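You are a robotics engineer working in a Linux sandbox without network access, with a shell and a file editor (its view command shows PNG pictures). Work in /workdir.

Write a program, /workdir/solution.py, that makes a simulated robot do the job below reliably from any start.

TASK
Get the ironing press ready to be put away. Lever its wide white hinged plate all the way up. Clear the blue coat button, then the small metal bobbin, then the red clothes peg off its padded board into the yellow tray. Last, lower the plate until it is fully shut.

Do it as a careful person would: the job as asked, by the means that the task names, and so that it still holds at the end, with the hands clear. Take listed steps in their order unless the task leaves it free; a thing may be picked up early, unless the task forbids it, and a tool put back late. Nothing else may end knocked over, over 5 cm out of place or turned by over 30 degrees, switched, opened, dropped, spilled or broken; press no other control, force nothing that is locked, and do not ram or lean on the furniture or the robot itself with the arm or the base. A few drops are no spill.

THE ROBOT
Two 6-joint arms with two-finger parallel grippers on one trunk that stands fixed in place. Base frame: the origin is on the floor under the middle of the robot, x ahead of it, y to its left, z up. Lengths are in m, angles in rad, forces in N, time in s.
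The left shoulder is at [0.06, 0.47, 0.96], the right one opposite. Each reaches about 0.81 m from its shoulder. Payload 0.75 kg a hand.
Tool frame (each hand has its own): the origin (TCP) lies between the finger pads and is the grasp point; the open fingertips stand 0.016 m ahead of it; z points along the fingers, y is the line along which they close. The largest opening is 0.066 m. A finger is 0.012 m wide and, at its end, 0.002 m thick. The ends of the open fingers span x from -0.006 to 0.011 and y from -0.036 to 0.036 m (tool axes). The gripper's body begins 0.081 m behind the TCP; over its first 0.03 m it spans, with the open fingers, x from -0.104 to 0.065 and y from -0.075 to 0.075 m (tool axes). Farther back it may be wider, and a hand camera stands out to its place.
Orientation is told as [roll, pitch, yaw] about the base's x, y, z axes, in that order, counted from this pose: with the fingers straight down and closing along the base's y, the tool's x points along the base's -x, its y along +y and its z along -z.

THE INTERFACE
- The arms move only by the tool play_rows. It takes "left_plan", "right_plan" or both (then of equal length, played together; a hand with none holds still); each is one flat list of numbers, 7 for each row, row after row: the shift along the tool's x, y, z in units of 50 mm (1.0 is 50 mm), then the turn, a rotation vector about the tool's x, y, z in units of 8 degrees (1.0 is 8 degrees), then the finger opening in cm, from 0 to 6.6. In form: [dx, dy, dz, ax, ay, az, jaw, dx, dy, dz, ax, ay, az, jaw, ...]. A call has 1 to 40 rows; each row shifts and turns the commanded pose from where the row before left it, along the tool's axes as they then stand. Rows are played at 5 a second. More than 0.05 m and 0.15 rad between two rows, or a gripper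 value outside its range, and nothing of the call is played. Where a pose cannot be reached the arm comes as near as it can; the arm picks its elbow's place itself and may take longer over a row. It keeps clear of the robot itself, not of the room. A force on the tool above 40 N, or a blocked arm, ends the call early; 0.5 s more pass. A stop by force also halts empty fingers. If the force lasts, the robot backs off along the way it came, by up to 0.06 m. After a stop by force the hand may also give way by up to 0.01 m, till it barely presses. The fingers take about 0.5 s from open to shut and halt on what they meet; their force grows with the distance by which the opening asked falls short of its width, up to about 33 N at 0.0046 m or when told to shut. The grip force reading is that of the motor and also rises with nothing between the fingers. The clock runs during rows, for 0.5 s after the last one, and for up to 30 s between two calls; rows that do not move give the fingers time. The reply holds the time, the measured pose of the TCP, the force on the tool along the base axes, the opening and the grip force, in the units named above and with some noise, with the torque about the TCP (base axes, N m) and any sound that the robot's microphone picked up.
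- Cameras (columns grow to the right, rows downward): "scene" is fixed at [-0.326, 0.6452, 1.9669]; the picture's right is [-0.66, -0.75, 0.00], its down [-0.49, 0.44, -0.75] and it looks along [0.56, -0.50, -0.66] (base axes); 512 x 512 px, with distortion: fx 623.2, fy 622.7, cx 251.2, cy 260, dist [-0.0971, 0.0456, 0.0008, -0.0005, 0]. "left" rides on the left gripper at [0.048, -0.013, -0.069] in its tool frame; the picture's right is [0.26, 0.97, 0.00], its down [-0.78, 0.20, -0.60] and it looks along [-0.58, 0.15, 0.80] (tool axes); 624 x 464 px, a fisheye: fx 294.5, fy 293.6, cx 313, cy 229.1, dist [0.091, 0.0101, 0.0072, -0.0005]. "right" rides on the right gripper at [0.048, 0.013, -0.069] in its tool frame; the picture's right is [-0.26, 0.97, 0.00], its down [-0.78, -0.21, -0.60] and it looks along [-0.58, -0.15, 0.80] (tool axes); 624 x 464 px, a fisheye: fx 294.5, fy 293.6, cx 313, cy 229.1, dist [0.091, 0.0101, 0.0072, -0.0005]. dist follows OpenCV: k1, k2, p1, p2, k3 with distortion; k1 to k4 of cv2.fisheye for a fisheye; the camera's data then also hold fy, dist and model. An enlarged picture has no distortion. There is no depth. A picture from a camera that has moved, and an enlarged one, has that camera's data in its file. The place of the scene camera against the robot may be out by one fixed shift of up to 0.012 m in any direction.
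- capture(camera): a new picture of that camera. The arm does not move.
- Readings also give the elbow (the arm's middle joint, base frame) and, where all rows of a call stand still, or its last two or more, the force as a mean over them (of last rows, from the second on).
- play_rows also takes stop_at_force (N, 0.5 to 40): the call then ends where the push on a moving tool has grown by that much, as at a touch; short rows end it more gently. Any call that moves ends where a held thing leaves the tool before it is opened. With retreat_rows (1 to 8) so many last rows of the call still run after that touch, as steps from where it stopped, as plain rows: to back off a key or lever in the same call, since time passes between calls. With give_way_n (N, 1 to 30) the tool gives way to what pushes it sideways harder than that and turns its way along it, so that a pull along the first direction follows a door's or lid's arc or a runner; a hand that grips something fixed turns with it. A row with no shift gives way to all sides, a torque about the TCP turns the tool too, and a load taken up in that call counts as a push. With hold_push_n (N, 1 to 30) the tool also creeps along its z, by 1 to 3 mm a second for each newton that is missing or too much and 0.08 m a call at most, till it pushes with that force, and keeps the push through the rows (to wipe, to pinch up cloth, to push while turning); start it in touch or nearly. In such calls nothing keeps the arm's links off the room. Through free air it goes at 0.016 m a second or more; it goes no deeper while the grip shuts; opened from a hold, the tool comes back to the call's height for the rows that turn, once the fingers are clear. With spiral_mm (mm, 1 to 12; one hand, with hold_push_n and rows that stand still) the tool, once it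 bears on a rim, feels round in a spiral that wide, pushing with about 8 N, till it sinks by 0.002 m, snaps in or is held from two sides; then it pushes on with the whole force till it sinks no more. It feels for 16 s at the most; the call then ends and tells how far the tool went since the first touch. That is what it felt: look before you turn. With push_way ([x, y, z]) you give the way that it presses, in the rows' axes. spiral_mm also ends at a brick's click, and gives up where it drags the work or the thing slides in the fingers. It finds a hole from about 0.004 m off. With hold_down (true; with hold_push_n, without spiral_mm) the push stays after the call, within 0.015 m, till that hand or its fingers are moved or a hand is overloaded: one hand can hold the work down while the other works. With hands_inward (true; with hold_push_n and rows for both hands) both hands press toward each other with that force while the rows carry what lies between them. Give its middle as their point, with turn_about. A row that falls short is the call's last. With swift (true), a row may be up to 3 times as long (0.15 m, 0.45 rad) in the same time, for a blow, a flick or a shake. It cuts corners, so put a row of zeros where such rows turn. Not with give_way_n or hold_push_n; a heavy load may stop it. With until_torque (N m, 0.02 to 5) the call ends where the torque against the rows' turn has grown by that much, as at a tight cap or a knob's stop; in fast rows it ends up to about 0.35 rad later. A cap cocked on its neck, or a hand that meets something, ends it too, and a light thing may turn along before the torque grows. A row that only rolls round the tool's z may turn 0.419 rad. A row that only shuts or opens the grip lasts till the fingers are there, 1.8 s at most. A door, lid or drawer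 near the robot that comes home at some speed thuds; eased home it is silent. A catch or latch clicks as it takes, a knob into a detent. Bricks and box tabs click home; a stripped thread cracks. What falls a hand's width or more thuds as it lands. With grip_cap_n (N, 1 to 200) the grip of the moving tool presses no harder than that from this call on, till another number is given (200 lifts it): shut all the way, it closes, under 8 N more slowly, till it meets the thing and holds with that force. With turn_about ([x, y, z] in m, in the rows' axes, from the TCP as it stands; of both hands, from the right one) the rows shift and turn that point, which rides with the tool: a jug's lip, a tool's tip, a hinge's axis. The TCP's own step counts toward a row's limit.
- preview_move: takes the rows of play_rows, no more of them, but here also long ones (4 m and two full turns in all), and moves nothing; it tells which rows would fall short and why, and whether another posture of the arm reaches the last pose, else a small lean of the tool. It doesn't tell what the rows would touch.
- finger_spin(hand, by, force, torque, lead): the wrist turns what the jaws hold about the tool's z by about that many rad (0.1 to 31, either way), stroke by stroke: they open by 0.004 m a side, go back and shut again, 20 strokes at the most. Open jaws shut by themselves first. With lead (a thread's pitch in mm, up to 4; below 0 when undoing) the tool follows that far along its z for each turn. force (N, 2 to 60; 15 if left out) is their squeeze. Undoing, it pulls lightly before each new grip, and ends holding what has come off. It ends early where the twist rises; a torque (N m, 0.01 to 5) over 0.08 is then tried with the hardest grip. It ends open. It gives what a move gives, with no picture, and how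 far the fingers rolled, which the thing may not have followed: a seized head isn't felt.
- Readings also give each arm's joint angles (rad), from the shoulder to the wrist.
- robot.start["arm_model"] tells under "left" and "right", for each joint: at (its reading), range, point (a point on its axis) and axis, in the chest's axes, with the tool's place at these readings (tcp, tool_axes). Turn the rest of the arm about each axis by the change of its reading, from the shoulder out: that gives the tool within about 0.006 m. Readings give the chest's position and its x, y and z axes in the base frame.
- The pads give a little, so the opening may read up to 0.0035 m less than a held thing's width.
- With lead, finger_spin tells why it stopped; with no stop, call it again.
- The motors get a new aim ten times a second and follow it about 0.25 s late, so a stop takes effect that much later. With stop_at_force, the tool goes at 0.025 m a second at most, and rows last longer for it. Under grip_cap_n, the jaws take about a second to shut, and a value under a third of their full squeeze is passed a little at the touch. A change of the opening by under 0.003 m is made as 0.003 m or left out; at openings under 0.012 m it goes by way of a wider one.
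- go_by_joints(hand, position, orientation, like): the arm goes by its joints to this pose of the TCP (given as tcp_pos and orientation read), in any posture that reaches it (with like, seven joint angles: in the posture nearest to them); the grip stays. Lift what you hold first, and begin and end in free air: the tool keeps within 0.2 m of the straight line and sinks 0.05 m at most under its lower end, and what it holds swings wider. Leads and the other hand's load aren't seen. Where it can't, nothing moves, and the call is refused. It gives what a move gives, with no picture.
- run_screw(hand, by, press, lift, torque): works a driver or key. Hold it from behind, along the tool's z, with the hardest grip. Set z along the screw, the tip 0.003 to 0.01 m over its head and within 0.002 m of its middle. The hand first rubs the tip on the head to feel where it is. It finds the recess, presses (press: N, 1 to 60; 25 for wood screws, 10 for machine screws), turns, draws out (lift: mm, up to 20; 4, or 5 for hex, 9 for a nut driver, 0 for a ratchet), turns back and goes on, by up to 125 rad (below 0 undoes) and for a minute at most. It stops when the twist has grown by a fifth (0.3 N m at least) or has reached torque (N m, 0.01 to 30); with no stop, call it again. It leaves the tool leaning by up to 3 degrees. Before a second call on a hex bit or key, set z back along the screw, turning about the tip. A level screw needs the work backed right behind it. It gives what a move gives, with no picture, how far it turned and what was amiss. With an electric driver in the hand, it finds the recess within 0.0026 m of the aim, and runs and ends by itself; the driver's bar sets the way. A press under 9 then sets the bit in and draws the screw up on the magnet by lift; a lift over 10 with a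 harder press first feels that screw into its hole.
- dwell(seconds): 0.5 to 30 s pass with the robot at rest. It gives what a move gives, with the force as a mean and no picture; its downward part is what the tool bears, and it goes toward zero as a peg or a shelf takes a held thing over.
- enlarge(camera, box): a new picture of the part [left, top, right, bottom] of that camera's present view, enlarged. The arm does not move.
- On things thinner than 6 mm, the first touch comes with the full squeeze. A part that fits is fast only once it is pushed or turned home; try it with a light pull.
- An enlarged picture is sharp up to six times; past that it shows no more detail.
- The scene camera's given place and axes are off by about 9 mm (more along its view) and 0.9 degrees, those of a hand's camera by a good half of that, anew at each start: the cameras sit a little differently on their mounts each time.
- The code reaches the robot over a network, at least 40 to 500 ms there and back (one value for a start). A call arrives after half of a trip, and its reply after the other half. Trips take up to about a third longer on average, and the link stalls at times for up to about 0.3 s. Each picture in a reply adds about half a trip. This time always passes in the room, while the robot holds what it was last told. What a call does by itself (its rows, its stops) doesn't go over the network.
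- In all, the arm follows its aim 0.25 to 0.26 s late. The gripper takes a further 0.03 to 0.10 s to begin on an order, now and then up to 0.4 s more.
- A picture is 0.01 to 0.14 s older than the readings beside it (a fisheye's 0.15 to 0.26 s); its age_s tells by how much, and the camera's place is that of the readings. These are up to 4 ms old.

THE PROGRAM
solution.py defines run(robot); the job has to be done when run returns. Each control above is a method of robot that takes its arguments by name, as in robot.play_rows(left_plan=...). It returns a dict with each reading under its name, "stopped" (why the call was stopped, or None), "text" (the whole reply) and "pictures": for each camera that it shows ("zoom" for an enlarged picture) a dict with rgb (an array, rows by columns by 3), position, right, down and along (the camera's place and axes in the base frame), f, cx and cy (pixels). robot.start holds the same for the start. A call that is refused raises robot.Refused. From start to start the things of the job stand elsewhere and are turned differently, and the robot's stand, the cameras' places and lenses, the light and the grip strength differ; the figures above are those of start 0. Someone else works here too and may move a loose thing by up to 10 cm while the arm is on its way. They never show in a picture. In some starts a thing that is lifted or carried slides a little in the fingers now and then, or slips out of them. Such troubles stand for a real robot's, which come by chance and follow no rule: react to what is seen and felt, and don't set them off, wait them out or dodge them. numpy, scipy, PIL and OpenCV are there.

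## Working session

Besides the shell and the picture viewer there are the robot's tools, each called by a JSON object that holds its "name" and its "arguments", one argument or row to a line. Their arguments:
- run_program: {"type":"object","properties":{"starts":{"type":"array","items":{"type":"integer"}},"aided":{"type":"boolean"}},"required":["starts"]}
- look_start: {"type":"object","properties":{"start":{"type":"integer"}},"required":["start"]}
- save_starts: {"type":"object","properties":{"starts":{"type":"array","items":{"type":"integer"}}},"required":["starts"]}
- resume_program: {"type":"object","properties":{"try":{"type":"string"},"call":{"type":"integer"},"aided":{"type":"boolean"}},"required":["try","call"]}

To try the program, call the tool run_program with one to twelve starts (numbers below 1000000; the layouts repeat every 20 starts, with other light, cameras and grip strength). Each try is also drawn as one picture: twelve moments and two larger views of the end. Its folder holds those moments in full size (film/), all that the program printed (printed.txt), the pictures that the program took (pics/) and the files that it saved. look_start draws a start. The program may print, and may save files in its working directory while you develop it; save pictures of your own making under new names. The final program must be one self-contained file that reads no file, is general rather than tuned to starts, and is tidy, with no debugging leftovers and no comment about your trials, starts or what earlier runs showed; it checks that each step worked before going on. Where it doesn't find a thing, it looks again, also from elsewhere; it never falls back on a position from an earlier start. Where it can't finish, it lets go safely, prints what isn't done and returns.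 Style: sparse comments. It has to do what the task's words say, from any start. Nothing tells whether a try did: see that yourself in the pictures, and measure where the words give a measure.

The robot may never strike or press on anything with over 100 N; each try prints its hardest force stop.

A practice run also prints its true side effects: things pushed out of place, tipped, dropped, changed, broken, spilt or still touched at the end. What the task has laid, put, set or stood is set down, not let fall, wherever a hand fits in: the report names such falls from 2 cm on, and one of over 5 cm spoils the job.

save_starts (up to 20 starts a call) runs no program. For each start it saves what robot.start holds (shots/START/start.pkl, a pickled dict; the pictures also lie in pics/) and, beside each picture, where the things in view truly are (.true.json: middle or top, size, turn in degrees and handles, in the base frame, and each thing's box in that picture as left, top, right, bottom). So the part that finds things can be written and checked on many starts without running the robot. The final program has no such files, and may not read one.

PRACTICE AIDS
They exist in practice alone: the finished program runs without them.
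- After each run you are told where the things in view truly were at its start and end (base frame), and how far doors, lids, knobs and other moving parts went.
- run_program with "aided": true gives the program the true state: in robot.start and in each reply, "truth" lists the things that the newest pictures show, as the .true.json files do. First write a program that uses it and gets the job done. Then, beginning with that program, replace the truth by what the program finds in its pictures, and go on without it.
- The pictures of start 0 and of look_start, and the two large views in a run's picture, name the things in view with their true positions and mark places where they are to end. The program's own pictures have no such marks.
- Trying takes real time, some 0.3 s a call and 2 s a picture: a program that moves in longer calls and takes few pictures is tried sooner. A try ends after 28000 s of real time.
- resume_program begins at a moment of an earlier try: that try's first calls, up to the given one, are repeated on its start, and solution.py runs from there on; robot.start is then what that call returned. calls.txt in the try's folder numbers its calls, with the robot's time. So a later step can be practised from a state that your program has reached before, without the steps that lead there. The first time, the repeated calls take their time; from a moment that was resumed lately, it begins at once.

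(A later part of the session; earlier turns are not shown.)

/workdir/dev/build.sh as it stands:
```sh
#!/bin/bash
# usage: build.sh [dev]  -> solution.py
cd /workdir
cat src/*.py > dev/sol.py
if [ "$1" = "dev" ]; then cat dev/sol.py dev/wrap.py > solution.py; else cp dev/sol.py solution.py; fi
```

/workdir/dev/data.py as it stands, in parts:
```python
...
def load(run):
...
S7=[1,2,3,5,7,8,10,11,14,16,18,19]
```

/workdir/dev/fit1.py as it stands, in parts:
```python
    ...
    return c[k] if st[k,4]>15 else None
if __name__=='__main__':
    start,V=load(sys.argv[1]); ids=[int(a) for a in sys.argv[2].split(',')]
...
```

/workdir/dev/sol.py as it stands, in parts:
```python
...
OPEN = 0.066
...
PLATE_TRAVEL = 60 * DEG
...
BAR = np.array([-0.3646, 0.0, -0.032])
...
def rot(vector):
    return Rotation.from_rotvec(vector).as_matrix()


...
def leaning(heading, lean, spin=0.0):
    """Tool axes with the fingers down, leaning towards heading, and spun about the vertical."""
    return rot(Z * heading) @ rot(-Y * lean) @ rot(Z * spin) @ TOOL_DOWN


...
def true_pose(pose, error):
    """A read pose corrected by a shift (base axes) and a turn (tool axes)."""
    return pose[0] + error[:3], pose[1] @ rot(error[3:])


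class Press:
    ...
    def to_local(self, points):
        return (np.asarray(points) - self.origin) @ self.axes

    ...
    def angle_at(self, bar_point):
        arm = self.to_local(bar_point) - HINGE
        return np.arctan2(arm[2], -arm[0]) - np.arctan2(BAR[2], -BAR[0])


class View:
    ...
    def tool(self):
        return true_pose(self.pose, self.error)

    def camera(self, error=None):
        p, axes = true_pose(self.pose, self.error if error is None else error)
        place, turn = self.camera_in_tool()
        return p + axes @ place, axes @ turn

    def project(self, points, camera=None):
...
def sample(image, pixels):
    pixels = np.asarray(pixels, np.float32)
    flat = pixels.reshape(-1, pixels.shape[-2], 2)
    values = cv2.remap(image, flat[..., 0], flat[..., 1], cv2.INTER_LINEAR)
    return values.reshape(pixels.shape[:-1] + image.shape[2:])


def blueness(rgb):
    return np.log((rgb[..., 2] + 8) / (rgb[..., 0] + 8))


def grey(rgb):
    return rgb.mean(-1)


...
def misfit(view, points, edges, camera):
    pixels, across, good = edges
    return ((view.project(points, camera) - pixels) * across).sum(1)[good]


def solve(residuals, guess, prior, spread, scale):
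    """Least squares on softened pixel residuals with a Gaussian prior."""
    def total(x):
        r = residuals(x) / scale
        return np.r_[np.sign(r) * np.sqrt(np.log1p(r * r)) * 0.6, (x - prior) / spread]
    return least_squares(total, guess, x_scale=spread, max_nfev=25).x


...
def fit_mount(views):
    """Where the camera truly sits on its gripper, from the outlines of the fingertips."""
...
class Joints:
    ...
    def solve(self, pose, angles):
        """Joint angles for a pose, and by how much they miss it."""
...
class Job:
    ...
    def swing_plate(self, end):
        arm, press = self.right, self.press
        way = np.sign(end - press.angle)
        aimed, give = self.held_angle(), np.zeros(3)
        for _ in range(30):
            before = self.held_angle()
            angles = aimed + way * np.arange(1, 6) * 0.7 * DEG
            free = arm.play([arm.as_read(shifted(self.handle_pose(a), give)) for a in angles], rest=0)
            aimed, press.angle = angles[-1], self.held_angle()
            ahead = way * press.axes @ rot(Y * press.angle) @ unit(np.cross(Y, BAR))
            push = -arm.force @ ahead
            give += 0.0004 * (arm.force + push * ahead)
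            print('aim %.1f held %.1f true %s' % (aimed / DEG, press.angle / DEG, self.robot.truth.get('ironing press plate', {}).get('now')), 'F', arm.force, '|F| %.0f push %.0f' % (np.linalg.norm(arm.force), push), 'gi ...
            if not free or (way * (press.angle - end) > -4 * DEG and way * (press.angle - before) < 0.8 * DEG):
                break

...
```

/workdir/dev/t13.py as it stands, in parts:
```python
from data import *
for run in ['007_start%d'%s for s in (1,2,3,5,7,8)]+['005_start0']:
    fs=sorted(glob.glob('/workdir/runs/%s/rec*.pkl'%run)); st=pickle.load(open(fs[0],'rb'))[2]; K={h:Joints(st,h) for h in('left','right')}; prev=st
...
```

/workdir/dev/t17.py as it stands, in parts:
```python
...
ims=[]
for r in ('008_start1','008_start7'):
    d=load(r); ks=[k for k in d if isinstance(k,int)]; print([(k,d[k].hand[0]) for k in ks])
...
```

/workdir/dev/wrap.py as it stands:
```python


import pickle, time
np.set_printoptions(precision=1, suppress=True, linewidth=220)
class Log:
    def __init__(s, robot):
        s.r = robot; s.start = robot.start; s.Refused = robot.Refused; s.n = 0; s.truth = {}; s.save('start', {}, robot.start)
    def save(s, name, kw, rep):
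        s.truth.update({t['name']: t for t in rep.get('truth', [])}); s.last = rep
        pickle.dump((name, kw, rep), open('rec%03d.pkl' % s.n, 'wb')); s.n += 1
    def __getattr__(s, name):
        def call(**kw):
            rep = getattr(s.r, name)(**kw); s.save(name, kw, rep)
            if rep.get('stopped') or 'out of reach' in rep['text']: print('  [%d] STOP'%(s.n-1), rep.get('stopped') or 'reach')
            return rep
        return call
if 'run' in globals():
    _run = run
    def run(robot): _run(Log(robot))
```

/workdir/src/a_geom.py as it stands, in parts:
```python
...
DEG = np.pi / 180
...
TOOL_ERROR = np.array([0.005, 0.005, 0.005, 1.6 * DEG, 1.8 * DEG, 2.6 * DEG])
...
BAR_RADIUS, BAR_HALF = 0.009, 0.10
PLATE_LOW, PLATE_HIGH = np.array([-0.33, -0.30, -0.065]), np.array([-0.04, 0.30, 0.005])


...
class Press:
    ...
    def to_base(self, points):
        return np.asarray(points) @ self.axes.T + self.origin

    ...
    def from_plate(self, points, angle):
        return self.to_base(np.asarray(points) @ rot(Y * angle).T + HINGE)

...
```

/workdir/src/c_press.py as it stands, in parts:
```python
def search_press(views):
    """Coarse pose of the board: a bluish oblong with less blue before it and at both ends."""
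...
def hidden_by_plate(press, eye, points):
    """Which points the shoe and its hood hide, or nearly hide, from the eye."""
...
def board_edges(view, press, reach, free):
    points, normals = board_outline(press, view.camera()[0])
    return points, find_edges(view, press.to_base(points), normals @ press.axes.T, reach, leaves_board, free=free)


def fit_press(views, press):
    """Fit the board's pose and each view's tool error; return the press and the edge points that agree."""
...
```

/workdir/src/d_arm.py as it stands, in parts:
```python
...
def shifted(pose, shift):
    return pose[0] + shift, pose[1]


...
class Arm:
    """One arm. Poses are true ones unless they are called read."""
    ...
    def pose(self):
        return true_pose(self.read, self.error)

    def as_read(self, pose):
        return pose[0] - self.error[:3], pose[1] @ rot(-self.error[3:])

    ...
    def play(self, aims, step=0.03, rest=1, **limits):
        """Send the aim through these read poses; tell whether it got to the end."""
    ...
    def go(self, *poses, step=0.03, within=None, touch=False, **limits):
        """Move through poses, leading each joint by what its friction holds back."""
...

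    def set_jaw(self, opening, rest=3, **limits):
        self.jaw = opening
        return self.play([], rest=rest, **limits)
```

View /workdir/pics/v.png

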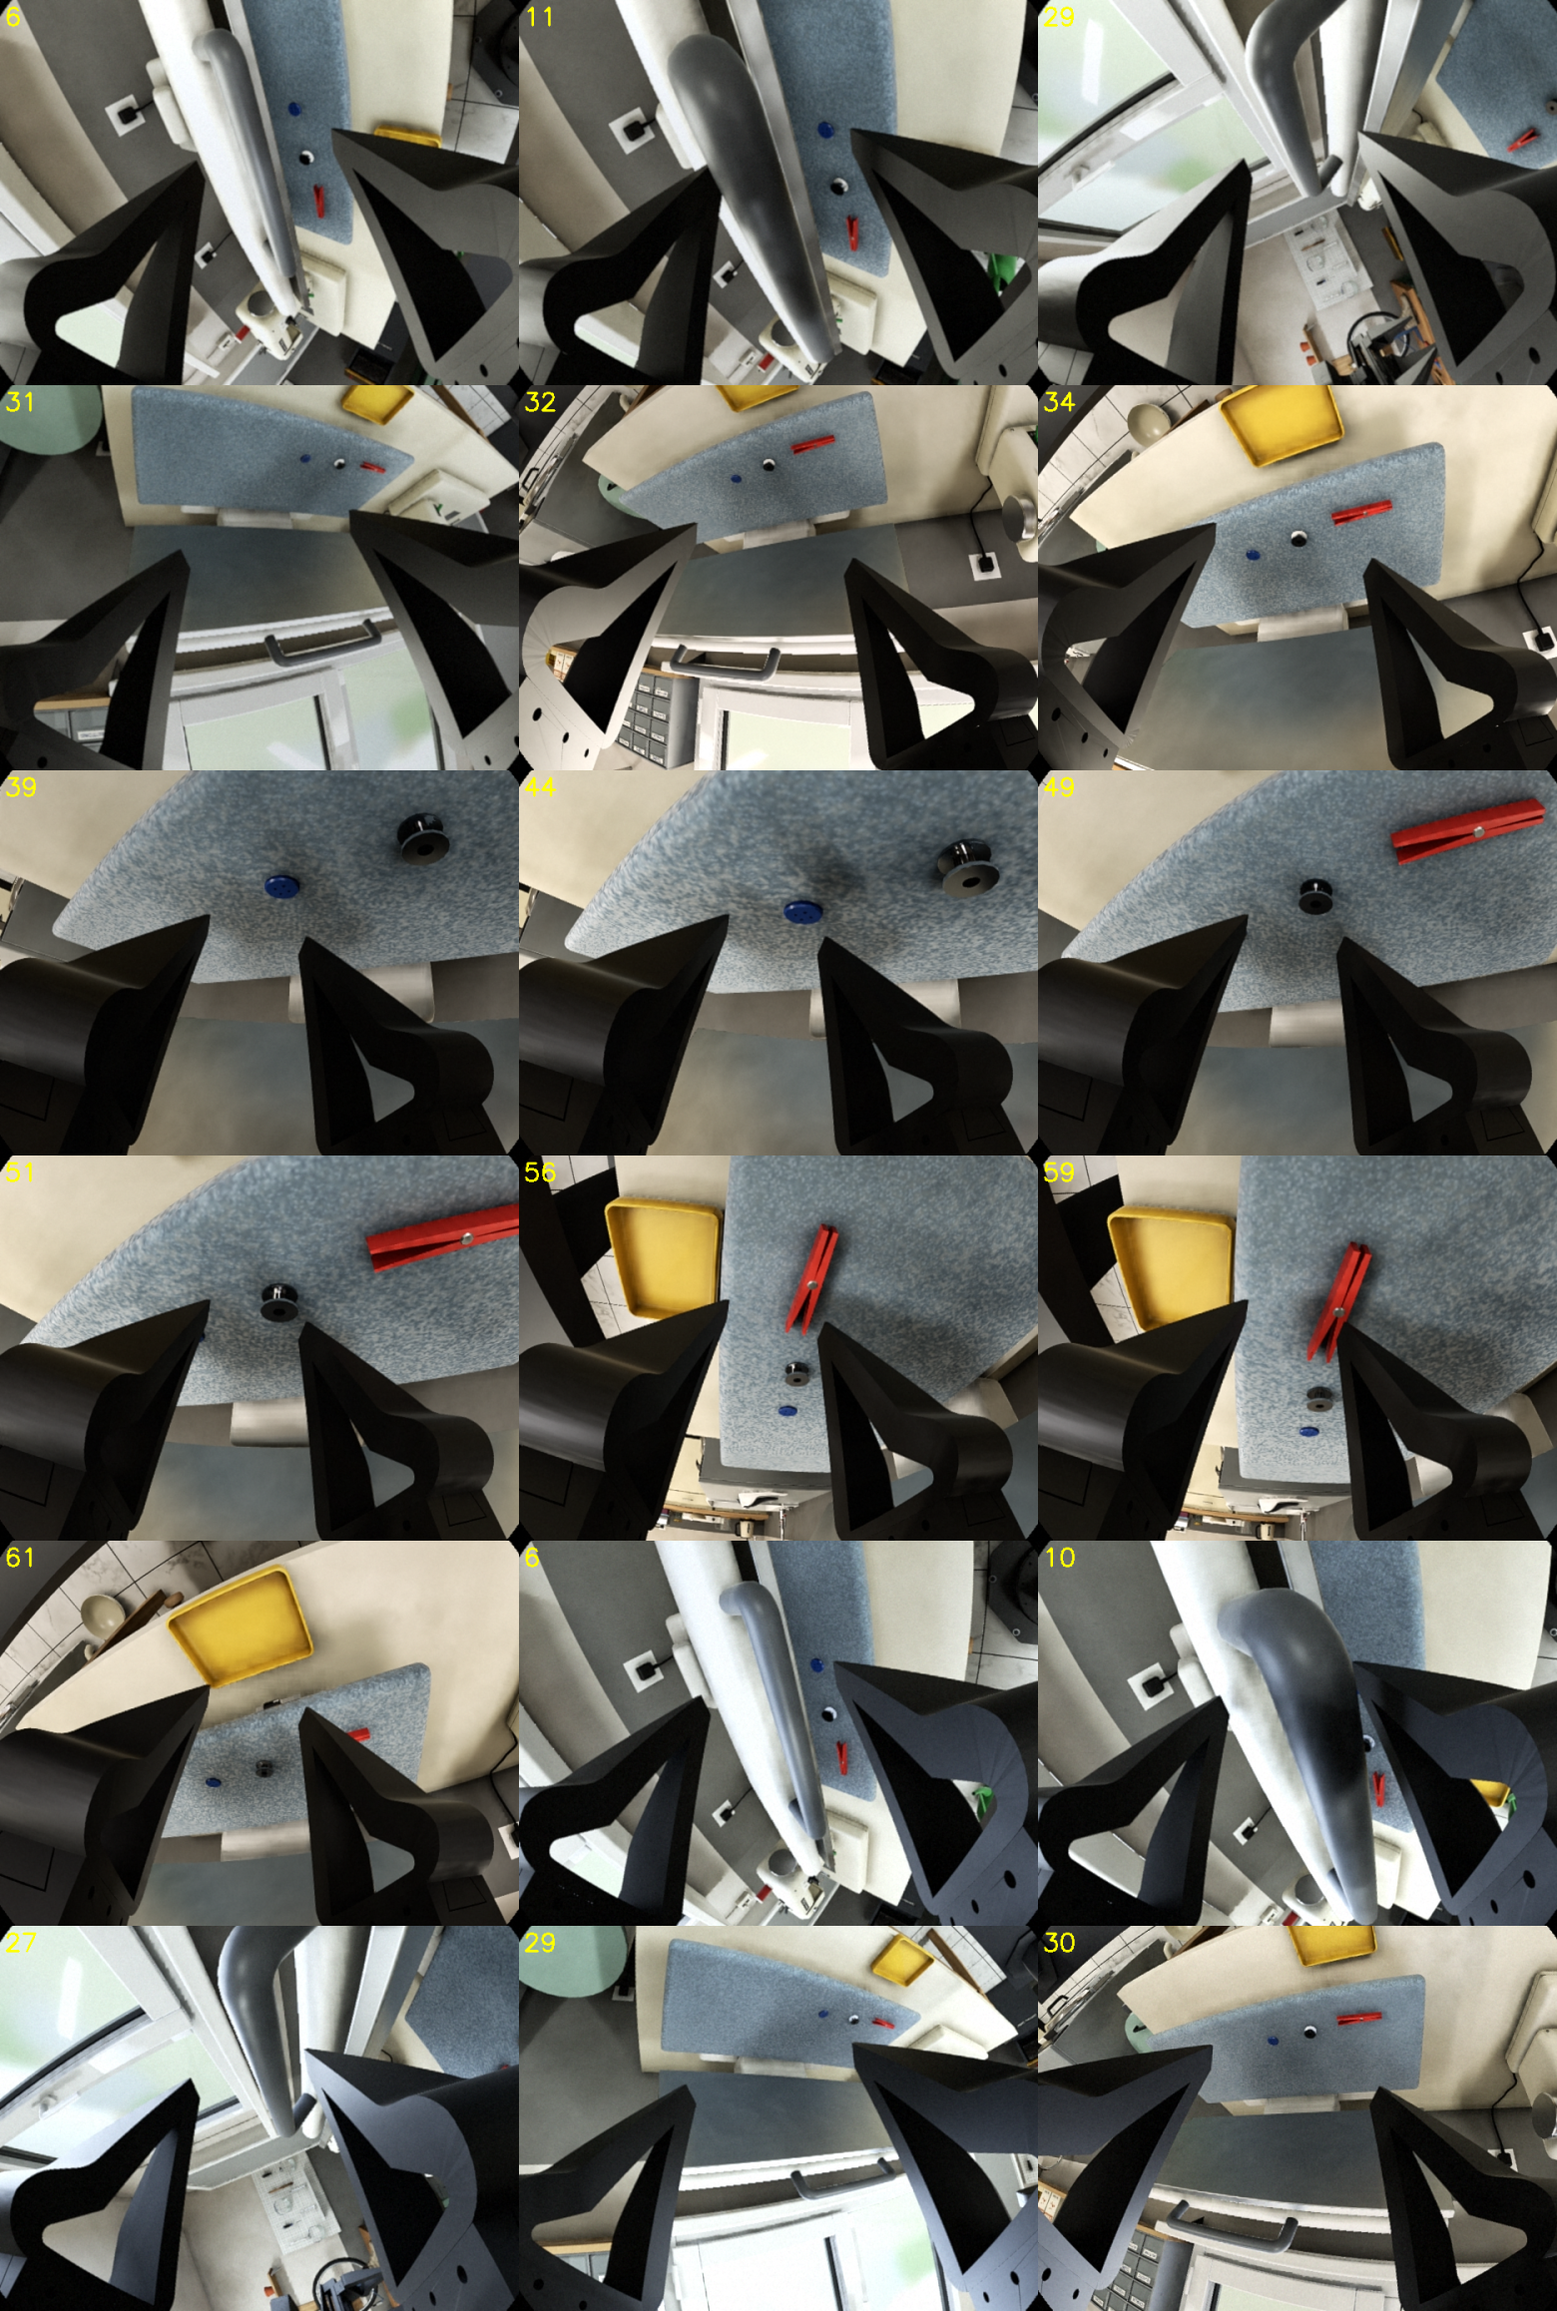

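```bash
cd /workdir
python - <<'E'
s=open('src/a_geom.py').read()
s=s.replace("PLATE_LOW, PLATE_HIGH = np.array([-0.33, -0.30, -0.065]), np.array([-0.04, 0.30, 0.005])\n","PLATE_LOW, PLATE_HIGH = np.array([-0.32, -0.30, -0.065]), np.array([-0.04, 0.30, -0.012])\nSHOE_DROOP = 0.002\n")
open('src/a_geom.py','w').write(s)
E
cat >> src/c_press.py <<'E'
def refit_error(view, press, trust=1.0):
    """Refine a view's tool error on the board's outline; return the edge points that agree."""
    prior, free = view.error, view.free()
    for reach, scale in ((20, 6), (8, 2), (4, 0.7)):
        points, edges = board_edges(view, press, reach, free)

        def residuals(error):
            return misfit(view, press.to_base(points), edges, view.camera(error))
        view.error = solve(residuals, view.error, prior, TOOL_ERROR / trust, scale)
    return np.sum(abs(residuals(view.error)) < 1)


def plate_angle(views, press, low, high):
    """The plate's angle between two bounds, or None: its light front against what lies below it."""
    angles = np.arange(low, high, 0.1 * DEG)
    heights = np.array([-0.018, -0.004, 0.004, 0.028, 0.036]) + PLATE_LOW[2] + SHOE_DROOP
    front = np.stack(np.broadcast_arrays(PLATE_LOW[0], np.linspace(-0.27, 0.27, 40), heights[:, None]), -1)
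    board = press.to_base(np.stack(np.meshgrid(np.linspace(-0.12, 0.12, 13), np.linspace(-0.25, 0.25, 9), [0]), -1).reshape(-1, 3))
    total, weight = 0, 1e-6
    for view in views:
        free, light = view.free(), np.log(grey(view.rgb) + 20)
        pixels = view.project([press.from_plate(front, angle) for angle in angles])
        seen = (sample(free, pixels) > 0.99).all(1)
        far, below, strip, *hood = np.moveaxis(sample(cv2.GaussianBlur(light, (0, 0), 0.8), pixels), 1, 0)
        fits = np.tanh(2 * (strip - below)) + np.tanh(2 * (np.minimum(*hood) - np.maximum(far, below)))
        pixels = view.project(board)
        bare = sample(blueness(cv2.blur(view.rgb, (5, 5))), pixels)
        covered = (bare < np.percentile(bare, 80) - 0.15) & (sample(free, pixels) > 0.99)
        eye = view.camera()[0]
        wrong = [np.mean(covered & ~hidden_by_plate(Press(press.origin, press.yaw, a), eye, board)) for a in angles]
        total = total + (seen * (fits - 4 * np.array(wrong)[:, None])).sum(1)
        weight = weight + np.maximum(seen.sum(1), 8)
    score = total / weight
    plate_angle.score = score
    return angles[score.argmax()] if score.max() > 0.4 else None


E
cd dev && cat > t18.py <<'E'
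from data import *
def prep(run,l,r):
    d=load(run); vs=[d[l],d[r]]
    for v in vs: v.mount=fit_mount([d[v.hand],v])[0]
    p=search_press(vs); p.angle=25*DEG; q,n=fit_press(vs,p); return d,vs,q
def rep(tag,vs,q):
    o=''
    for w in (vs,vs[:1],vs[1:]):
        t=time.time(); a=plate_angle(w,q,-3*DEG,65*DEG); s=plate_angle.score; an=np.arange(-3,65,.1)[:len(s)]; far=abs(an-an[s.argmax()])>2.5
        o+=' | %.1f s %.2f 2nd %.2f@%.0f'%(an[s.argmax()],s.max(),s[far].max(),an[far][s[far].argmax()])
    print(tag,o,'%.2f'%(time.time()-t))
if __name__=='__main__':
  for s in S7:
    d,vs,q=prep('007_start%d'%s,3,4); rep(s,vs,q)
  for run,l,r in (('008_start1',32,31),('008_start7',30,29)):
    d,vs,q=prep(run,2,4); rep(run,vs,q); ws=[d[l],d[r]]; q.angle=60*DEG
    for w,v in zip(ws,vs): w.mount=v.mount; w.error=v.error
    rep('  as is',ws,q)
    for w,v in zip(ws,vs): n=refit_error(w,q); print('   ',n,(w.error-v.error)[:3]*1000,(w.error-v.error)[3:]/DEG)
    rep('  refit %s'%d[l].truth['ironing press plate']['now'],ws,q)
E
python t18.py
```

```text
1  | 25.5 s 1.60 2nd 1.33@29 | 26.1 s 1.71 2nd 1.45@29 | 25.4 s 1.61 2nd 1.40@29 0.07
2  | 25.3 s 1.72 2nd 1.29@28 | 25.4 s 1.65 2nd 1.39@29 | 25.3 s 1.76 2nd 1.27@28 0.07
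3  | 25.3 s 1.82 2nd 1.24@29 | 25.6 s 1.83 2nd 1.27@29 | 25.1 s 1.86 2nd 1.36@28 0.07
5  | 25.4 s 1.71 2nd 1.10@29 | 26.0 s 1.73 2nd 1.48@29 | 25.3 s 1.79 2nd 1.25@28 0.06
7  | 24.5 s 1.58 2nd 1.37@28 | 24.4 s 1.61 2nd 1.29@28 | 24.7 s 1.58 2nd 1.47@28 0.06
8  | 25.1 s 1.76 2nd 1.51@28 | 25.2 s 1.74 2nd 1.59@28 | 25.1 s 1.79 2nd 1.49@28 0.06
10  | 24.8 s 1.68 2nd 0.97@28 | 24.7 s 1.62 2nd 1.31@28 | 25.2 s 1.82 2nd 1.53@28 0.06
11  | 25.0 s 1.52 2nd 1.36@28 | 24.7 s 1.54 2nd 1.37@28 | 25.3 s 1.58 2nd 1.36@28 0.06
14  | 24.5 s 1.64 2nd 1.36@28 | 24.5 s 1.65 2nd 1.46@28 | 24.5 s 1.63 2nd 1.31@28 0.06
16  | 24.8 s 1.53 2nd 1.37@28 | 24.8 s 1.49 2nd 1.40@28 | 24.9 s 1.57 2nd 1.39@28 0.06
18  | 25.1 s 1.49 2nd 1.27@29 | 25.5 s 1.51 2nd 1.45@29 | 24.9 s 1.57 2nd 1.27@28 0.06
19  | 25.1 s 1.55 2nd 1.29@28 | 25.0 s 1.55 2nd 1.28@28 | 25.1 s 1.55 2nd 1.31@28 0.06
008_start1  | 25.5 s 1.55 2nd 1.42@29 | 29.3 s 1.72 2nd 1.67@26 | 25.3 s 1.58 2nd 1.31@29 0.06
  as is  | 58.2 s 1.08 2nd 0.39@56 | 58.2 s 1.35 2nd 0.57@55 | 60.2 s 1.59 2nd 0.83@57 0.06
    113 [-18.   -3.    0.2] [-1.6 -1.9  0.7]
    142 [-0.2 -3.  -4.6] [-0.2 -0.5 -0.1]
  refit 60.0  | 59.8 s 1.59 2nd 0.85@56 | 59.9 s 1.58 2nd 0.83@56 | 59.7 s 1.64 2nd 0.88@56 0.05
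008_start7  | 25.1 s 1.54 2nd 1.13@28 | 25.2 s 1.48 2nd 0.91@28 | 25.1 s 1.61 2nd 1.43@28 0.06
  as is  | 57.7 s 1.20 2nd 0.48@61 | 61.6 s 1.70 2nd 0.80@59 | 57.6 s 1.67 2nd 0.87@54 0.06
    118 [25.6 -2.3 -4.6] [ 0.8  2.9 -0.9]
    140 [ 4.9 -3.1 -1.8] [-0.6  0.   0.1]
  refit 57.8  | 57.5 s 1.59 2nd 0.83@54 | 57.7 s 1.58 2nd 0.85@54 | 57.3 s 1.69 2nd 0.90@54 0.06
```

```bash
cd /workdir && python - <<'E'
s=open('src/c_press.py').read()
s=s.replace("[-0.018, -0.004, 0.004, 0.028, 0.036]","[-0.018, -0.011, -0.004, 0.004, 0.028, 0.036]")
s=s.replace("""        far, below, strip, *hood = np.moveaxis(sample(cv2.GaussianBlur(light, (0, 0), 0.8), pixels), 1, 0)
        fits = np.tanh(2 * (strip - below)) + np.tanh(2 * (np.minimum(*hood) - np.maximum(far, below)))
""","""        lights = sample(cv2.GaussianBlur(light, (0, 0), 0.8), pixels)
        below, strip, hood = lights[:, :3].max(1), lights[:, 3], lights[:, 4:].min(1)
        fits = np.tanh(2 * (strip - below)) + np.tanh(2 * (hood - below))
""")
open('src/c_press.py','w').write(s)
s=open('src/d_arm.py').read()
s=s.replace("""    def set_jaw(self, opening, rest=3, **limits):
        self.jaw = opening
        return self.play([], rest=rest, **limits)
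""","""    def set_jaw(self, opening, **limits):
        self.jaw = opening
        for _ in range(4):
            before = self.width
            self.play([], rest=3, **limits)
            if abs(self.width - before) < 0.001 or abs(self.width - opening) < 0.001:
                break

    def stretch(self, pose):
        \"\"\"Distance from the shoulder to the wrist.\"\"\"
        hand = np.linalg.norm(self.joints.tool[0] - self.joints.points[4])
        return np.linalg.norm(pose[0] - hand * pose[1][:, 2] - self.joints.points[1])
""")
open('src/d_arm.py','w').write(s)
E
cat > src/f_job.py <<'E'
GRIP_ASIDE, GRIP_DEPTH = -0.06, 0.008
BAR_WIDTH_AT_TCP, FINGER_TAPER = 0.0155, 0.21


class Job:
    def __init__(self, robot):
        self.left, self.right = Arm(robot, "left"), Arm(robot, "right")
        self.robot, self.press = robot, None

    def stand_back(self, arm):
        y, lean = (0.2, 30) if arm is self.left else (-0.25, 35)
        arm.jaw = OPEN
        arm.go((np.array([0.25, y, 1.2]), leaning(-arm.side * 35 * DEG, lean * DEG)))

    def survey(self):
        views = []
        for arm in (self.left, self.right):
            first = arm.view(self.robot.start["pictures"][arm.hand])
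            self.stand_back(arm)
            views.append(arm.view())
            arm.mount = views[-1].mount = fit_mount([first, views[-1]])[0]
        press = search_press(views)
        press.angle = 25 * DEG
        self.press, _ = fit_press(views, press)
        self.press.angle = plate_angle(views, self.press, -3 * DEG, 65 * DEG)
        self.left.error, self.right.error = (view.error for view in views)

    def look_at_plate(self, expected):
        view = self.left.view()
        self.press.angle = expected
        refit_error(view, self.press)
        self.left.error = view.error
        angle = plate_angle([view], self.press, expected - 9 * DEG, expected + 9 * DEG)
        print('   look: expected %.1f seen %s true %s score %.2f' % (expected / DEG, angle and round(angle / DEG, 1), self.robot.truth.get('ironing press plate', {}).get('now'), plate_angle.score.max()))
        self.press.angle = expected if angle is None else angle

    def handle_pose(self, angle, swing, depth=GRIP_DEPTH):
        """The right tool on the bar. From swing 0 to 1 the wrist comes round towards the shoulder."""
        turn = rot(Y * (40 - 27 * swing) * DEG) @ rot(Z * (49 * swing - 15) * DEG)
        axes = self.press.axes @ turn @ np.array([-Y, -Z, X]).T
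        return self.press.from_plate(BAR + GRIP_ASIDE * Y, angle) + depth * axes[:, 2], axes

    def stretches(self, angle):
        return np.array([self.right.stretch(self.handle_pose(angle, swing)) for swing in np.linspace(0, 1, 11)])

    def swing_for(self, angle, stretch):
        return np.interp(-stretch, -self.stretches(angle), np.linspace(0, 1, 11))

    def bar_depth(self):
        return (BAR_WIDTH_AT_TCP - self.right.width) / FINGER_TAPER

    def held_bar(self):
        tcp, axes = self.right.pose
        return tcp - np.clip(self.bar_depth(), -0.01, 0.025) * axes[:, 2]

    def report(self, tag):
        arm = self.right
        print(tag, 'held %.1f true %s' % (self.press.angle_at(self.held_bar()) / DEG, self.robot.truth.get('ironing press plate', {}).get('now')), 'F', arm.force, '|F| %.0f' % np.linalg.norm(arm.force), 'w', arm.width, np.round(arm.angles, 2).tolist()[1:5])

    def take_handle(self):
        arm, angle = self.right, self.press.angle
        self.swing = self.swing_for(angle, 0.52)
        arm.jaw = 0.06
        arm.go(self.handle_pose(angle, self.swing, -0.08))
        depth = 0.0
        for _ in range(4):
            arm.go(self.handle_pose(angle, self.swing, depth), step=0.015, within=0.005)
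            arm.set_jaw(0.0, grip_cap_n=15)
            self.report('grip')
            if 0.008 < arm.width < 0.02 and abs(self.bar_depth() - GRIP_DEPTH) < 0.012:
                break
            depth += 0.012 if arm.width < 0.008 else -0.012 if arm.width > 0.02 else GRIP_DEPTH - self.bar_depth()
            arm.set_jaw(0.06)
        self.look_at_plate(angle)
        self.learn_bar()

    def learn_bar(self):
        shift = self.press.to_local(self.press.from_plate(BAR, self.press.angle)) - self.press.to_local(self.held_bar())
        self.right.error[:3] += self.press.axes @ (shift * [1, 0, 1])
        print('   shift', shift * 1000)

    def turn_wrist(self, angle, swing):
        count = int(abs(swing - self.swing) / 0.06) + 2
        self.right.play([self.right.as_read(self.handle_pose(angle, s)) for s in np.linspace(self.swing, swing, count)[1:]])
        self.swing = swing

    def stroke(self, end, lag):
        """Lift while the wrist swings in: a bending elbow's friction keeps the force reading low."""
        arm, start = self.right, self.press.angle
        first = min(self.stretches(start)[0], max(0.50, self.stretches(end)[-1] + 0.03), 0.575)
        self.turn_wrist(start + DEG, self.swing_for(start, first))
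        self.report('turned %.2f' % self.swing)
        aims = []
        for part in np.linspace(0, 1, int((end + lag - start) / (0.7 * DEG)) + 2)[1:]:
            aimed = start + part * (end + lag - start)
            self.swing = self.swing_for(max(start, aimed - lag), first - 0.03 * part)
            aims.append(arm.as_read(self.handle_pose(aimed, self.swing)))
        for k in range(0, len(aims), 100):
            if not arm.play(aims[k:k + 100]): break
            self.report('stroke to %.1f swing %.2f' % ((end + lag) / DEG, self.swing))
        arm.play([arm.read])
        self.report('relaxed')
        self.look_at_plate(self.press.angle_at(self.held_bar()))
        self.learn_bar()

    def raise_plate(self):
        self.take_handle()
        lag = 4 * DEG
        for _ in range(7):
            rest = PLATE_TRAVEL - self.press.angle
            end = PLATE_TRAVEL if rest < 17 * DEG else self.press.angle + min(0.6 * rest, 21 * DEG)
            self.stroke(end, lag + 2 * DEG * (end == PLATE_TRAVEL))
            lag = np.clip(lag + end - self.press.angle, 2 * DEG, 8 * DEG)
            if self.press.angle > PLATE_TRAVEL - 0.9 * DEG:
                break
        self.leave_handle(1)

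    def leave_handle(self, way):
        """Let go with the finger that could move the plate back the farther from the bar."""
        arm = self.right
        arm.set_jaw(0.034)
        arm.jaw = 0.05
        beside = shifted(arm.pose, -way * 0.008 * arm.pose[1][:, 1])
        self.left_handle_at = arm.as_read(beside)
        arm.go(beside, step=0.01)
        self.report('opened')
        arm.go(shifted(beside, -0.07 * beside[1][:, 2]), step=0.015)
        self.report('left')
        self.stand_back(arm)

    def lower_plate(self):
        arm = self.right
        beside = true_pose(self.left_handle_at, arm.error)
        arm.jaw = 0.05
        arm.go(shifted(beside, -0.07 * beside[1][:, 2]))
        arm.go(beside, step=0.015)
        arm.jaw = 0.034
        arm.go(shifted(beside, 0.008 * beside[1][:, 1]), step=0.01)
        arm.set_jaw(0.0, grip_cap_n=15)
        self.report('regrip')
        start, swing = self.press.angle, self.swing
        for low, high in ((0, 0.8), (0.8, 1)):
            arm.play([arm.as_read(self.handle_pose(start + part * (-3 * DEG - start), swing + part * (0.3 - swing))) for part in np.linspace(low, high, 28)[1:]])
            self.report('down')
            self.look_at_plate(self.press.angle_at(self.held_bar()))
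        arm.play([arm.read])
        self.leave_handle(-1)
        self.look_at_plate(0.0)
        arm.view()


E
cat > src/z_run.py <<'E'
def run(robot):
    job = Job(robot)
    job.survey()
    print(job.press.origin * 1000, job.press.yaw / DEG, job.press.angle / DEG)
    job.raise_plate()
    job.look_at_plate(PLATE_TRAVEL)
    job.right.view()
    job.lower_plate()
E
bash dev/build.sh dev; cd dev; python t18.py
```

```text
1  | 25.6 s 1.53 2nd 0.37@30 | 26.1 s 1.64 2nd 0.44@30 | 25.5 s 1.55 2nd 0.53@30 0.07
2  | 25.4 s 1.68 2nd 0.04@20 | 25.6 s 1.61 2nd 0.15@54 | 25.4 s 1.74 2nd 0.10@20 0.07
3  | 25.3 s 1.79 2nd -0.06@20 | 25.6 s 1.80 2nd 0.35@52 | 25.2 s 1.85 2nd 0.29@54 0.07
5  | 25.5 s 1.66 2nd -0.00@54 | 26.1 s 1.70 2nd 0.13@54 | 25.4 s 1.77 2nd 0.14@20 0.07
7  | 24.5 s 1.53 2nd 0.27@30 | 24.5 s 1.57 2nd 0.43@30 | 24.8 s 1.54 2nd 0.32@20 0.07
8  | 25.2 s 1.73 2nd 0.06@20 | 25.3 s 1.69 2nd 0.15@53 | 25.1 s 1.77 2nd 0.10@54 0.07
10  | 24.9 s 1.65 2nd -0.18@20 | 24.8 s 1.57 2nd -0.14@20 | 25.2 s 1.80 2nd 0.12@20 0.07
11  | 25.0 s 1.45 2nd 0.30@30 | 24.9 s 1.47 2nd 0.72@30 | 25.4 s 1.52 2nd 0.23@20 0.07
14  | 24.6 s 1.58 2nd 0.23@29 | 24.6 s 1.59 2nd 0.29@19 | 24.6 s 1.58 2nd 0.28@29 0.07
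16  | 24.9 s 1.46 2nd 0.21@20 | 24.9 s 1.41 2nd 0.26@30 | 25.0 s 1.52 2nd 0.24@20 0.07
18  | 25.2 s 1.40 2nd 0.35@29 | 25.6 s 1.43 2nd 0.53@31 | 25.1 s 1.50 2nd 0.34@29 0.07
19  | 25.2 s 1.49 2nd 0.28@20 | 25.2 s 1.49 2nd 0.34@20 | 25.3 s 1.49 2nd 0.33@29 0.07
008_start1  | 25.6 s 1.49 2nd 0.44@31 | 26.3 s 1.62 2nd 0.63@31 | 25.5 s 1.52 2nd 0.43@30 0.07
  as is  | 58.2 s 1.07 2nd 0.37@56 | 58.2 s 1.35 2nd 0.57@55 | 60.2 s 1.59 2nd 0.81@57 0.07
    113 [-18.   -3.    0.2] [-1.6 -1.9  0.7]
    142 [-0.2 -3.  -4.6] [-0.2 -0.5 -0.1]
  refit 60.0  | 59.8 s 1.59 2nd 0.84@56 | 59.9 s 1.57 2nd 0.83@56 | 59.7 s 1.64 2nd 0.87@56 0.07
008_start7  | 25.2 s 1.49 2nd 0.29@30 | 25.2 s 1.43 2nd 0.43@30 | 25.1 s 1.56 2nd 0.41@20 0.07
  as is  | 57.7 s 1.20 2nd 0.39@54 | 61.6 s 1.69 2nd 0.79@59 | 57.6 s 1.67 2nd 0.85@54 0.07
    118 [25.6 -2.3 -4.6] [ 0.8  2.9 -0.9]
    140 [ 4.9 -3.1 -1.8] [-0.6  0.   0.1]
  refit 57.8  | 57.5 s 1.59 2nd 0.80@54 | 57.8 s 1.58 2nd 0.82@54 | 57.3 s 1.68 2nd 0.87@54 0.07
```

{"name": "run_program", "arguments": {
  "starts": [10,7,3],
  "aided": true
}}

```text
start 10: the program crashed; ended at 124 s after 61 calls; force stops 8, the hardest at 43 N; side effects: none; picture: runs/009_start10/film.png
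truly, at the start (base frame, m): ironing press plate middle [0.59, 0.01, 0.998], turned to 25.0 degrees (shut 0.0, open 60.0); coat button middle [0.52, 0.03, 0.887], turned 90.0 degrees; battery tray middle [0.39, 0.21, 0.811], turned 90.0 degrees; empty bobbin middle [0.51, 0.11, 0.891], turned 90.0 degrees; clothes peg middle [0.495, 0.2, 0.89], turned 90.0 degrees; sewing machine stitch dial middle [0.548, 0.58, 1.0], turned to 0.0 degrees (shut 0.0, open 180.0); sewing machine handwheel middle [0.62, 0.518, 1.02], turned to 0.0 degrees (shut 0.0, open 360.0); red thread spool middle [0.64, 0.58, 1.106], turned 90.0 degrees; sewing machine run switch middle [0.547, 0.58, 0.905], turned to -0.0 degrees (shut 0.0, open 50.0); bobbin winder spindle middle [0.63, 0.7, 1.083], turned to 0.0 degrees (shut 0.0, open 360.0)
truly, at the end (base frame, m): ironing press plate middle [0.585, 0.01, 0.929], turned to 2.6 degrees (shut 0.0, open 60.0); battery tray middle [0.39, 0.21, 0.811], turned 90.0 degrees
truly, parts that move: ironing press plate turns from 0 (shut) to 60 (open) degrees: 25 at the start, 2.6 to 26 on the way, 2.6 at the end; sewing machine stitch dial turns from 0 (shut) to 180 (open) degrees: 0 at the start, 0 to 0 on the way, 0 at the end; sewing machine handwheel turns from 0 (shut) to 360 (open) degrees: 0 at the start, 0 to 0 on the way, 0 at the end; sewing machine run switch turns from 0 (shut) to 50 (open) degrees: -0 at the start, -0 to -0 on the way, -0 at the end; bobbin winder spindle turns from 0 (shut) to 360 (open) degrees: 0 at the start, 0 to 0 on the way, 0 at the end; ironing press heating shoe turns from -2 (shut) to 2 (open) degrees: 0.7 at the start, -0.8 to 0.7 on the way, -0.8 at the end; right sewing drawer slides from 0 (shut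) to 320 (open) mm: 0 at the start, 0 to 0 on the way, 0 at the end
d 24.0 true 23.5 F [ -7.6 -14.6  -6.1] |F| 18 w 0.0498 [0.41, 1.28, -0.93, 1.18]
left held 26.1 true 23.5 F [-0.5 -1.3 -9.3] |F| 9 w 0.0498 [0.35, 1.26, -0.92, 1.33]
   look: expected 60.0 seen None true 23.5 score -0.37
regrip held 24.3 true 23.4 F [1.1 3.3 6.1] |F| 7 w 0.0112 [0.41, 1.3, -0.94, 1.17]
  [52] STOP stopped in row 4 (right hand): the force on the tool passed its limit at 43 N (the readings are from after the stop); the commanded pose is now the measured one
down held 26.1 true 25.1 F [1.2 0.2 1.3] |F| 2 w 0.0099 [0.39, 1.32, -0.92, 1.03]
   look: expected 26.1 seen 25.9 true 25.1 score 1.36
down held 3.2 true 2.6 F [ -6.9 -19.6  21.4] |F| 30 w 0.011 [0.53, 1.64, -1.29, 0.95]
   look: expected 3.2 seen 11.0 true 2.6 score 0.90
opened held -1.0 true 2.6 F [0.7 3.3 5.3] |F| 6 w 0.0498 [0.54, 1.65, -1.31, 0.95]
left held 4.4 true 2.6 F [ 5.6 15.9 -5.4] |F| 18 w 0.0498 [0.43, 1.71, -1.22, 1.08]
Traceback (most recent call last):
  File "solution.py", line 691, in run
    def run(robot): _run(Log(robot))
                    ~~~~^^^^^^^^^^^^
  File "solution.py", line 672, in run
    job.lower_plate()
    ~~~~~~~~~~~~~~~^^
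  File "solution.py", line 661, in lower_plate
    self.look_at_plate(0.0)
    ~~~~~~~~~~~~~~~~~~^^^^^
  File "solution.py", line 544, in look_at_plate
    refit_error(view, self.press)
    ~~~~~~~~~~~^^^^^^^^^^^^^^^^^^
  File "solution.py", line 341, in refit_error
    points, edges = board_edges(view, press, reach, free)
                    ~~~~~~~~~~~^^^^^^^^^^^^^^^^^^^^^^^^^^
  File "solution.py", line 314, in board_edges
    return points, find_edges(view, press.to_base(points), normals @ press.axes.T, reach, leaves_board, free=free)
                   ~~~~~~~~~~^^^^^^^^^^^^^^^^^^^^^^^^^^^^^^^^^^^^^^^^^^^^^^^^^^^^^^^^^^^^^^^^^^^^^^^^^^^^^^^^^^^^^
  File "solution.py", line 180, in find_edges
    colours = np.mean([sample(view.rgb, track + k * along[:, None]) for k in (-2, -1, 0, 1, 2)], 0)
                       ~~~~~~^^^^^^^^^^^^^^^^^^^^^^^^^^^^^^^^^^^^^^
  File "solution.py", line 161, in sample
    values = cv2.remap(image, flat[..., 0], flat[..., 1], cv2.INTER_LINEAR)
cv2.error: OpenCV(4.12.0) /io/opencv/modules/imgproc/src/imgwarp.cpp:1703: error: (-215:Assertion failed) !_map1.empty() in function 'remap'

start 7: the program crashed; ended at 111 s after 59 calls; force stops 10, the hardest at 40 N; side effects: none; picture: runs/009_start7/film.png
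truly, at the start (base frame, m): ironing press plate middle [0.54, 0.01, 0.998], turned to 25.0 degrees (shut 0.0, open 60.0); coat button middle [0.47, 0.03, 0.887], turned 90.0 degrees; battery tray middle [0.318, 0.179, 0.811], turned 91.0 degrees; empty bobbin middle [0.46, 0.11, 0.891], turned 90.0 degrees; clothes peg middle [0.445, 0.2, 0.89], turned 90.0 degrees; sewing machine stitch dial middle [0.498, 0.58, 1.0], turned to 0.0 degrees (shut 0.0, open 180.0); sewing machine handwheel middle [0.57, 0.518, 1.02], turned to 0.0 degrees (shut 0.0, open 360.0); red thread spool middle [0.59, 0.58, 1.106], turned 90.0 degrees; sewing machine run switch middle [0.497, 0.58, 0.905], turned to -0.0 degrees (shut 0.0, open 50.0); bobbin winder spindle middle [0.58, 0.7, 1.083], turned to 0.0 degrees (shut 0.0, open 360.0); sewing machine middle [0.545, 0.76, 0.97], turned -90.0 degrees
truly, at the end (base frame, m): ironing press plate middle [0.535, 0.01, 0.929], turned to 2.6 degrees (shut 0.0, open 60.0); battery tray middle [0.318, 0.179, 0.811], turned 91.0 degrees; ironing press heat dial middle [0.427, 0.14, 0.834], turned to 0.0 degrees (shut 0.0, open 180.0); ironing press heating shoe middle [0.527, 0.01, 0.9], turned to -0.8 degrees (shut -2.0, open 2.0)
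truly, parts that move: ironing press plate turns from 0 (shut) to 60 (open) degrees: 25 at the start, 2.6 to 42.9 on the way, 2.6 at the end; sewing machine stitch dial turns from 0 (shut) to 180 (open) degrees: 0 at the start, 0 to 0 on the way, 0 at the end; sewing machine handwheel turns from 0 (shut) to 360 (open) degrees: 0 at the start, 0 to 0 on the way, 0 at the end; sewing machine run switch turns from 0 (shut) to 50 (open) degrees: -0 at the start, -0 to -0 on the way, -0 at the end; bobbin winder spindle turns from 0 (shut) to 360 (open) degrees: 0 at the start, 0 to 0 on the way, 0 at the end; ironing press heating shoe turns from -2 (shut) to 2 (open) degrees: 0.7 at the start, -0.8 to 1 on the way, -0.8 at the end; ironing press heat dial turns from 0 (shut) to 180 (open) degrees: 0 at the start, 0 to 0 on the way, 0 at the end; right sewing drawer slides from 0 (shut) to 320 (open) mm: 0 at the start, 0 to 0 on the way, 0 at the end
d 34.2 true 34.0 F [0.4 1.9 2.5] |F| 3 w 0.0112 [0.29, 1.29, -0.94, 1.21]
   look: expected 34.2 seen 33.7 true 34.0 score 1.29
   shift [-1.5 65.9 -2.8]
opened held 35.1 true 34.0 F [ -9.4 -16.7  -8. ] |F| 21 w 0.0502 [0.29, 1.26, -0.92, 1.22]
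left held 34.1 true 34.0 F [ 2.1  2.1 -6. ] |F| 7 w 0.0502 [0.23, 1.25, -0.94, 1.38]
   look: expected 60.0 seen 55.0 true 34.0 score 1.11
regrip held 33.4 true 33.8 F [ 5.8 12.7  2.8] |F| 14 w 0.0106 [0.29, 1.29, -0.94, 1.21]
down held 10.2 true 10.3 F [ -0.5 -10.7   3.3] |F| 11 w 0.0126 [0.32, 1.77, -1.28, 1.0]
   look: expected 10.2 seen 15.9 true 10.3 score 1.71
down held 2.5 true 2.6 F [ -3.4 -17.8  18.7] |F| 26 w 0.011 [0.47, 1.71, -1.24, 1.05]
   look: expected 2.5 seen 9.5 true 2.6 score 1.05
opened held -1.0 true 2.6 F [1.6 3.5 5.1] |F| 6 w 0.0499 [0.48, 1.72, -1.25, 1.05]
left held 3.7 true 2.6 F [ 3.7 14.8 -4.6] |F| 16 w 0.0499 [0.39, 1.76, -1.16, 1.18]
Traceback (most recent call last):
  File "solution.py", line 691, in run
    def run(robot): _run(Log(robot))
                    ~~~~^^^^^^^^^^^^
  File "solution.py", line 672, in run
    job.lower_plate()
    ~~~~~~~~~~~~~~~^^
  File "solution.py", line 661, in lower_plate
    self.look_at_plate(0.0)
    ~~~~~~~~~~~~~~~~~~^^^^^
  File "solution.py", line 544, in look_at_plate
    refit_error(view, self.press)
    ~~~~~~~~~~~^^^^^^^^^^^^^^^^^^
  File "solution.py", line 341, in refit_error
    points, edges = board_edges(view, press, reach, free)
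                    ~~~~~~~~~~~^^^^^^^^^^^^^^^^^^^^^^^^^^
  File "solution.py", line 314, in board_edges
    return points, find_edges(view, press.to_base(points), normals @ press.axes.T, reach, leaves_board, free=free)
                   ~~~~~~~~~~^^^^^^^^^^^^^^^^^^^^^^^^^^^^^^^^^^^^^^^^^^^^^^^^^^^^^^^^^^^^^^^^^^^^^^^^^^^^^^^^^^^^^
  File "solution.py", line 180, in find_edges
    colours = np.mean([sample(view.rgb, track + k * along[:, None]) for k in (-2, -1, 0, 1, 2)], 0)
                       ~~~~~~^^^^^^^^^^^^^^^^^^^^^^^^^^^^^^^^^^^^^^
  File "solution.py", line 161, in sample
    values = cv2.remap(image, flat[..., 0], flat[..., 1], cv2.INTER_LINEAR)
cv2.error: OpenCV(4.12.0) /io/opencv/modules/imgproc/src/imgwarp.cpp:1703: error: (-215:Assertion failed) !_map1.empty() in function 'remap'

start 3: the program crashed; ended at 117 s after 62 calls; force stops 13, the hardest at 40 N; side effects: none; picture: runs/009_start3/film.png
truly, at the start (base frame, m): ironing press plate middle [0.59, -0.04, 0.998], turned to 25.0 degrees (shut 0.0, open 60.0); coat button middle [0.52, -0.02, 0.887], turned 90.0 degrees; battery tray middle [0.369, 0.118, 0.811], turned -87.0 degrees; empty bobbin middle [0.51, 0.06, 0.891], turned 90.0 degrees; clothes peg middle [0.495, 0.15, 0.89], turned 90.0 degrees; sewing machine stitch dial middle [0.548, 0.53, 1.0], turned to 0.0 degrees (shut 0.0, open 180.0); red thread spool middle [0.64, 0.53, 1.106], turned 90.0 degrees; sewing machine handwheel middle [0.62, 0.468, 1.02], turned to 0.0 degrees (shut 0.0, open 360.0); sewing machine run switch middle [0.547, 0.53, 0.905], turned to -0.0 degrees (shut 0.0, open 50.0); bobbin winder spindle middle [0.63, 0.65, 1.083], turned to 0.0 degrees (shut 0.0, open 360.0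); sewing machine middle [0.595, 0.71, 0.97], turned -90.0 degrees
truly, at the end (base frame, m): ironing press plate middle [0.585, -0.04, 0.929], turned to 2.6 degrees (shut 0.0, open 60.0); battery tray middle [0.369, 0.118, 0.811], turned -87.0 degrees
truly, parts that move: ironing press plate turns from 0 (shut) to 60 (open) degrees: 25 at the start, 2.6 to 42.5 on the way, 2.6 at the end; sewing machine stitch dial turns from 0 (shut) to 180 (open) degrees: 0 at the start, 0 to 0 on the way, 0 at the end; sewing machine handwheel turns from 0 (shut) to 360 (open) degrees: 0 at the start, 0 to 0 on the way, 0 at the end; sewing machine run switch turns from 0 (shut) to 50 (open) degrees: -0 at the start, -0 to -0 on the way, -0 at the end; bobbin winder spindle turns from 0 (shut) to 360 (open) degrees: 0 at the start, 0 to 0 on the way, 0 at the end; ironing press heating shoe turns from -2 (shut) to 2 (open) degrees: 0.7 at the start, -0.8 to 1 on the way, -0.8 at the end; right sewing drawer slides from 0 (shut) to 320 (open) mm: 0 at the start, 0 to 0 on the way, 0 at the end
 33.6 F [-10.1 -16.1  -8. ] |F| 21 w 0.0499 [0.34, 1.19, -0.87, 1.23]
left held 33.9 true 33.6 F [-0.6 -1.8 -9.1] |F| 9 w 0.0499 [0.28, 1.15, -0.88, 1.39]
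   look: expected 60.0 seen 53.8 true 33.6 score 1.30
regrip held 31.6 true 32.8 F [ 0.4 -0.3  3.6] |F| 4 w 0.0103 [0.34, 1.23, -0.89, 1.22]
  [53] STOP stopped in row 15 (right hand): the force on the tool passed its limit at 40 N (the readings are from after the stop); the commanded pose is now the measured one
down held 41.0 true 41.2 F [-11.9  -7.9  -8. ] |F| 16 w 0.0107 [0.14, 1.54, -1.0, 0.35]
   look: expected 41.0 seen 40.7 true 41.2 score 1.28
down held 1.8 true 2.6 F [-11.1 -17.7  13.1] |F| 25 w 0.0113 [0.43, 1.81, -1.4, 0.89]
   look: expected 1.8 seen 8.7 true 2.6 score 1.02
opened held -1.6 true 2.6 F [-1.9 -6.2  4.2] |F| 8 w 0.0502 [0.44, 1.81, -1.41, 0.9]
left held 4.5 true 2.6 F [ 7.8 16.2 -6.3] |F| 19 w 0.0503 [0.31, 1.89, -1.31, 1.02]
Traceback (most recent call last):
  File "solution.py", line 691, in run
    def run(robot): _run(Log(robot))
                    ~~~~^^^^^^^^^^^^
  File "solution.py", line 672, in run
    job.lower_plate()
    ~~~~~~~~~~~~~~~^^
  File "solution.py", line 661, in lower_plate
    self.look_at_plate(0.0)
    ~~~~~~~~~~~~~~~~~~^^^^^
  File "solution.py", line 544, in look_at_plate
    refit_error(view, self.press)
    ~~~~~~~~~~~^^^^^^^^^^^^^^^^^^
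  File "solution.py", line 341, in refit_error
    points, edges = board_edges(view, press, reach, free)
                    ~~~~~~~~~~~^^^^^^^^^^^^^^^^^^^^^^^^^^
  File "solution.py", line 314, in board_edges
    return points, find_edges(view, press.to_base(points), normals @ press.axes.T, reach, leaves_board, free=free)
                   ~~~~~~~~~~^^^^^^^^^^^^^^^^^^^^^^^^^^^^^^^^^^^^^^^^^^^^^^^^^^^^^^^^^^^^^^^^^^^^^^^^^^^^^^^^^^^^^
  File "solution.py", line 180, in find_edges
    colours = np.mean([sample(view.rgb, track + k * along[:, None]) for k in (-2, -1, 0, 1, 2)], 0)
                       ~~~~~~^^^^^^^^^^^^^^^^^^^^^^^^^^^^^^^^^^^^^^
  File "solution.py", line 161, in sample
    values = cv2.remap(image, flat[..., 0], flat[..., 1], cv2.INTER_LINEAR)
cv2.error: OpenCV(4.12.0) /io/opencv/modules/imgproc/src/imgwarp.cpp:1703: error: (-215:Assertion failed) !_map1.empty() in function 'remap'
```

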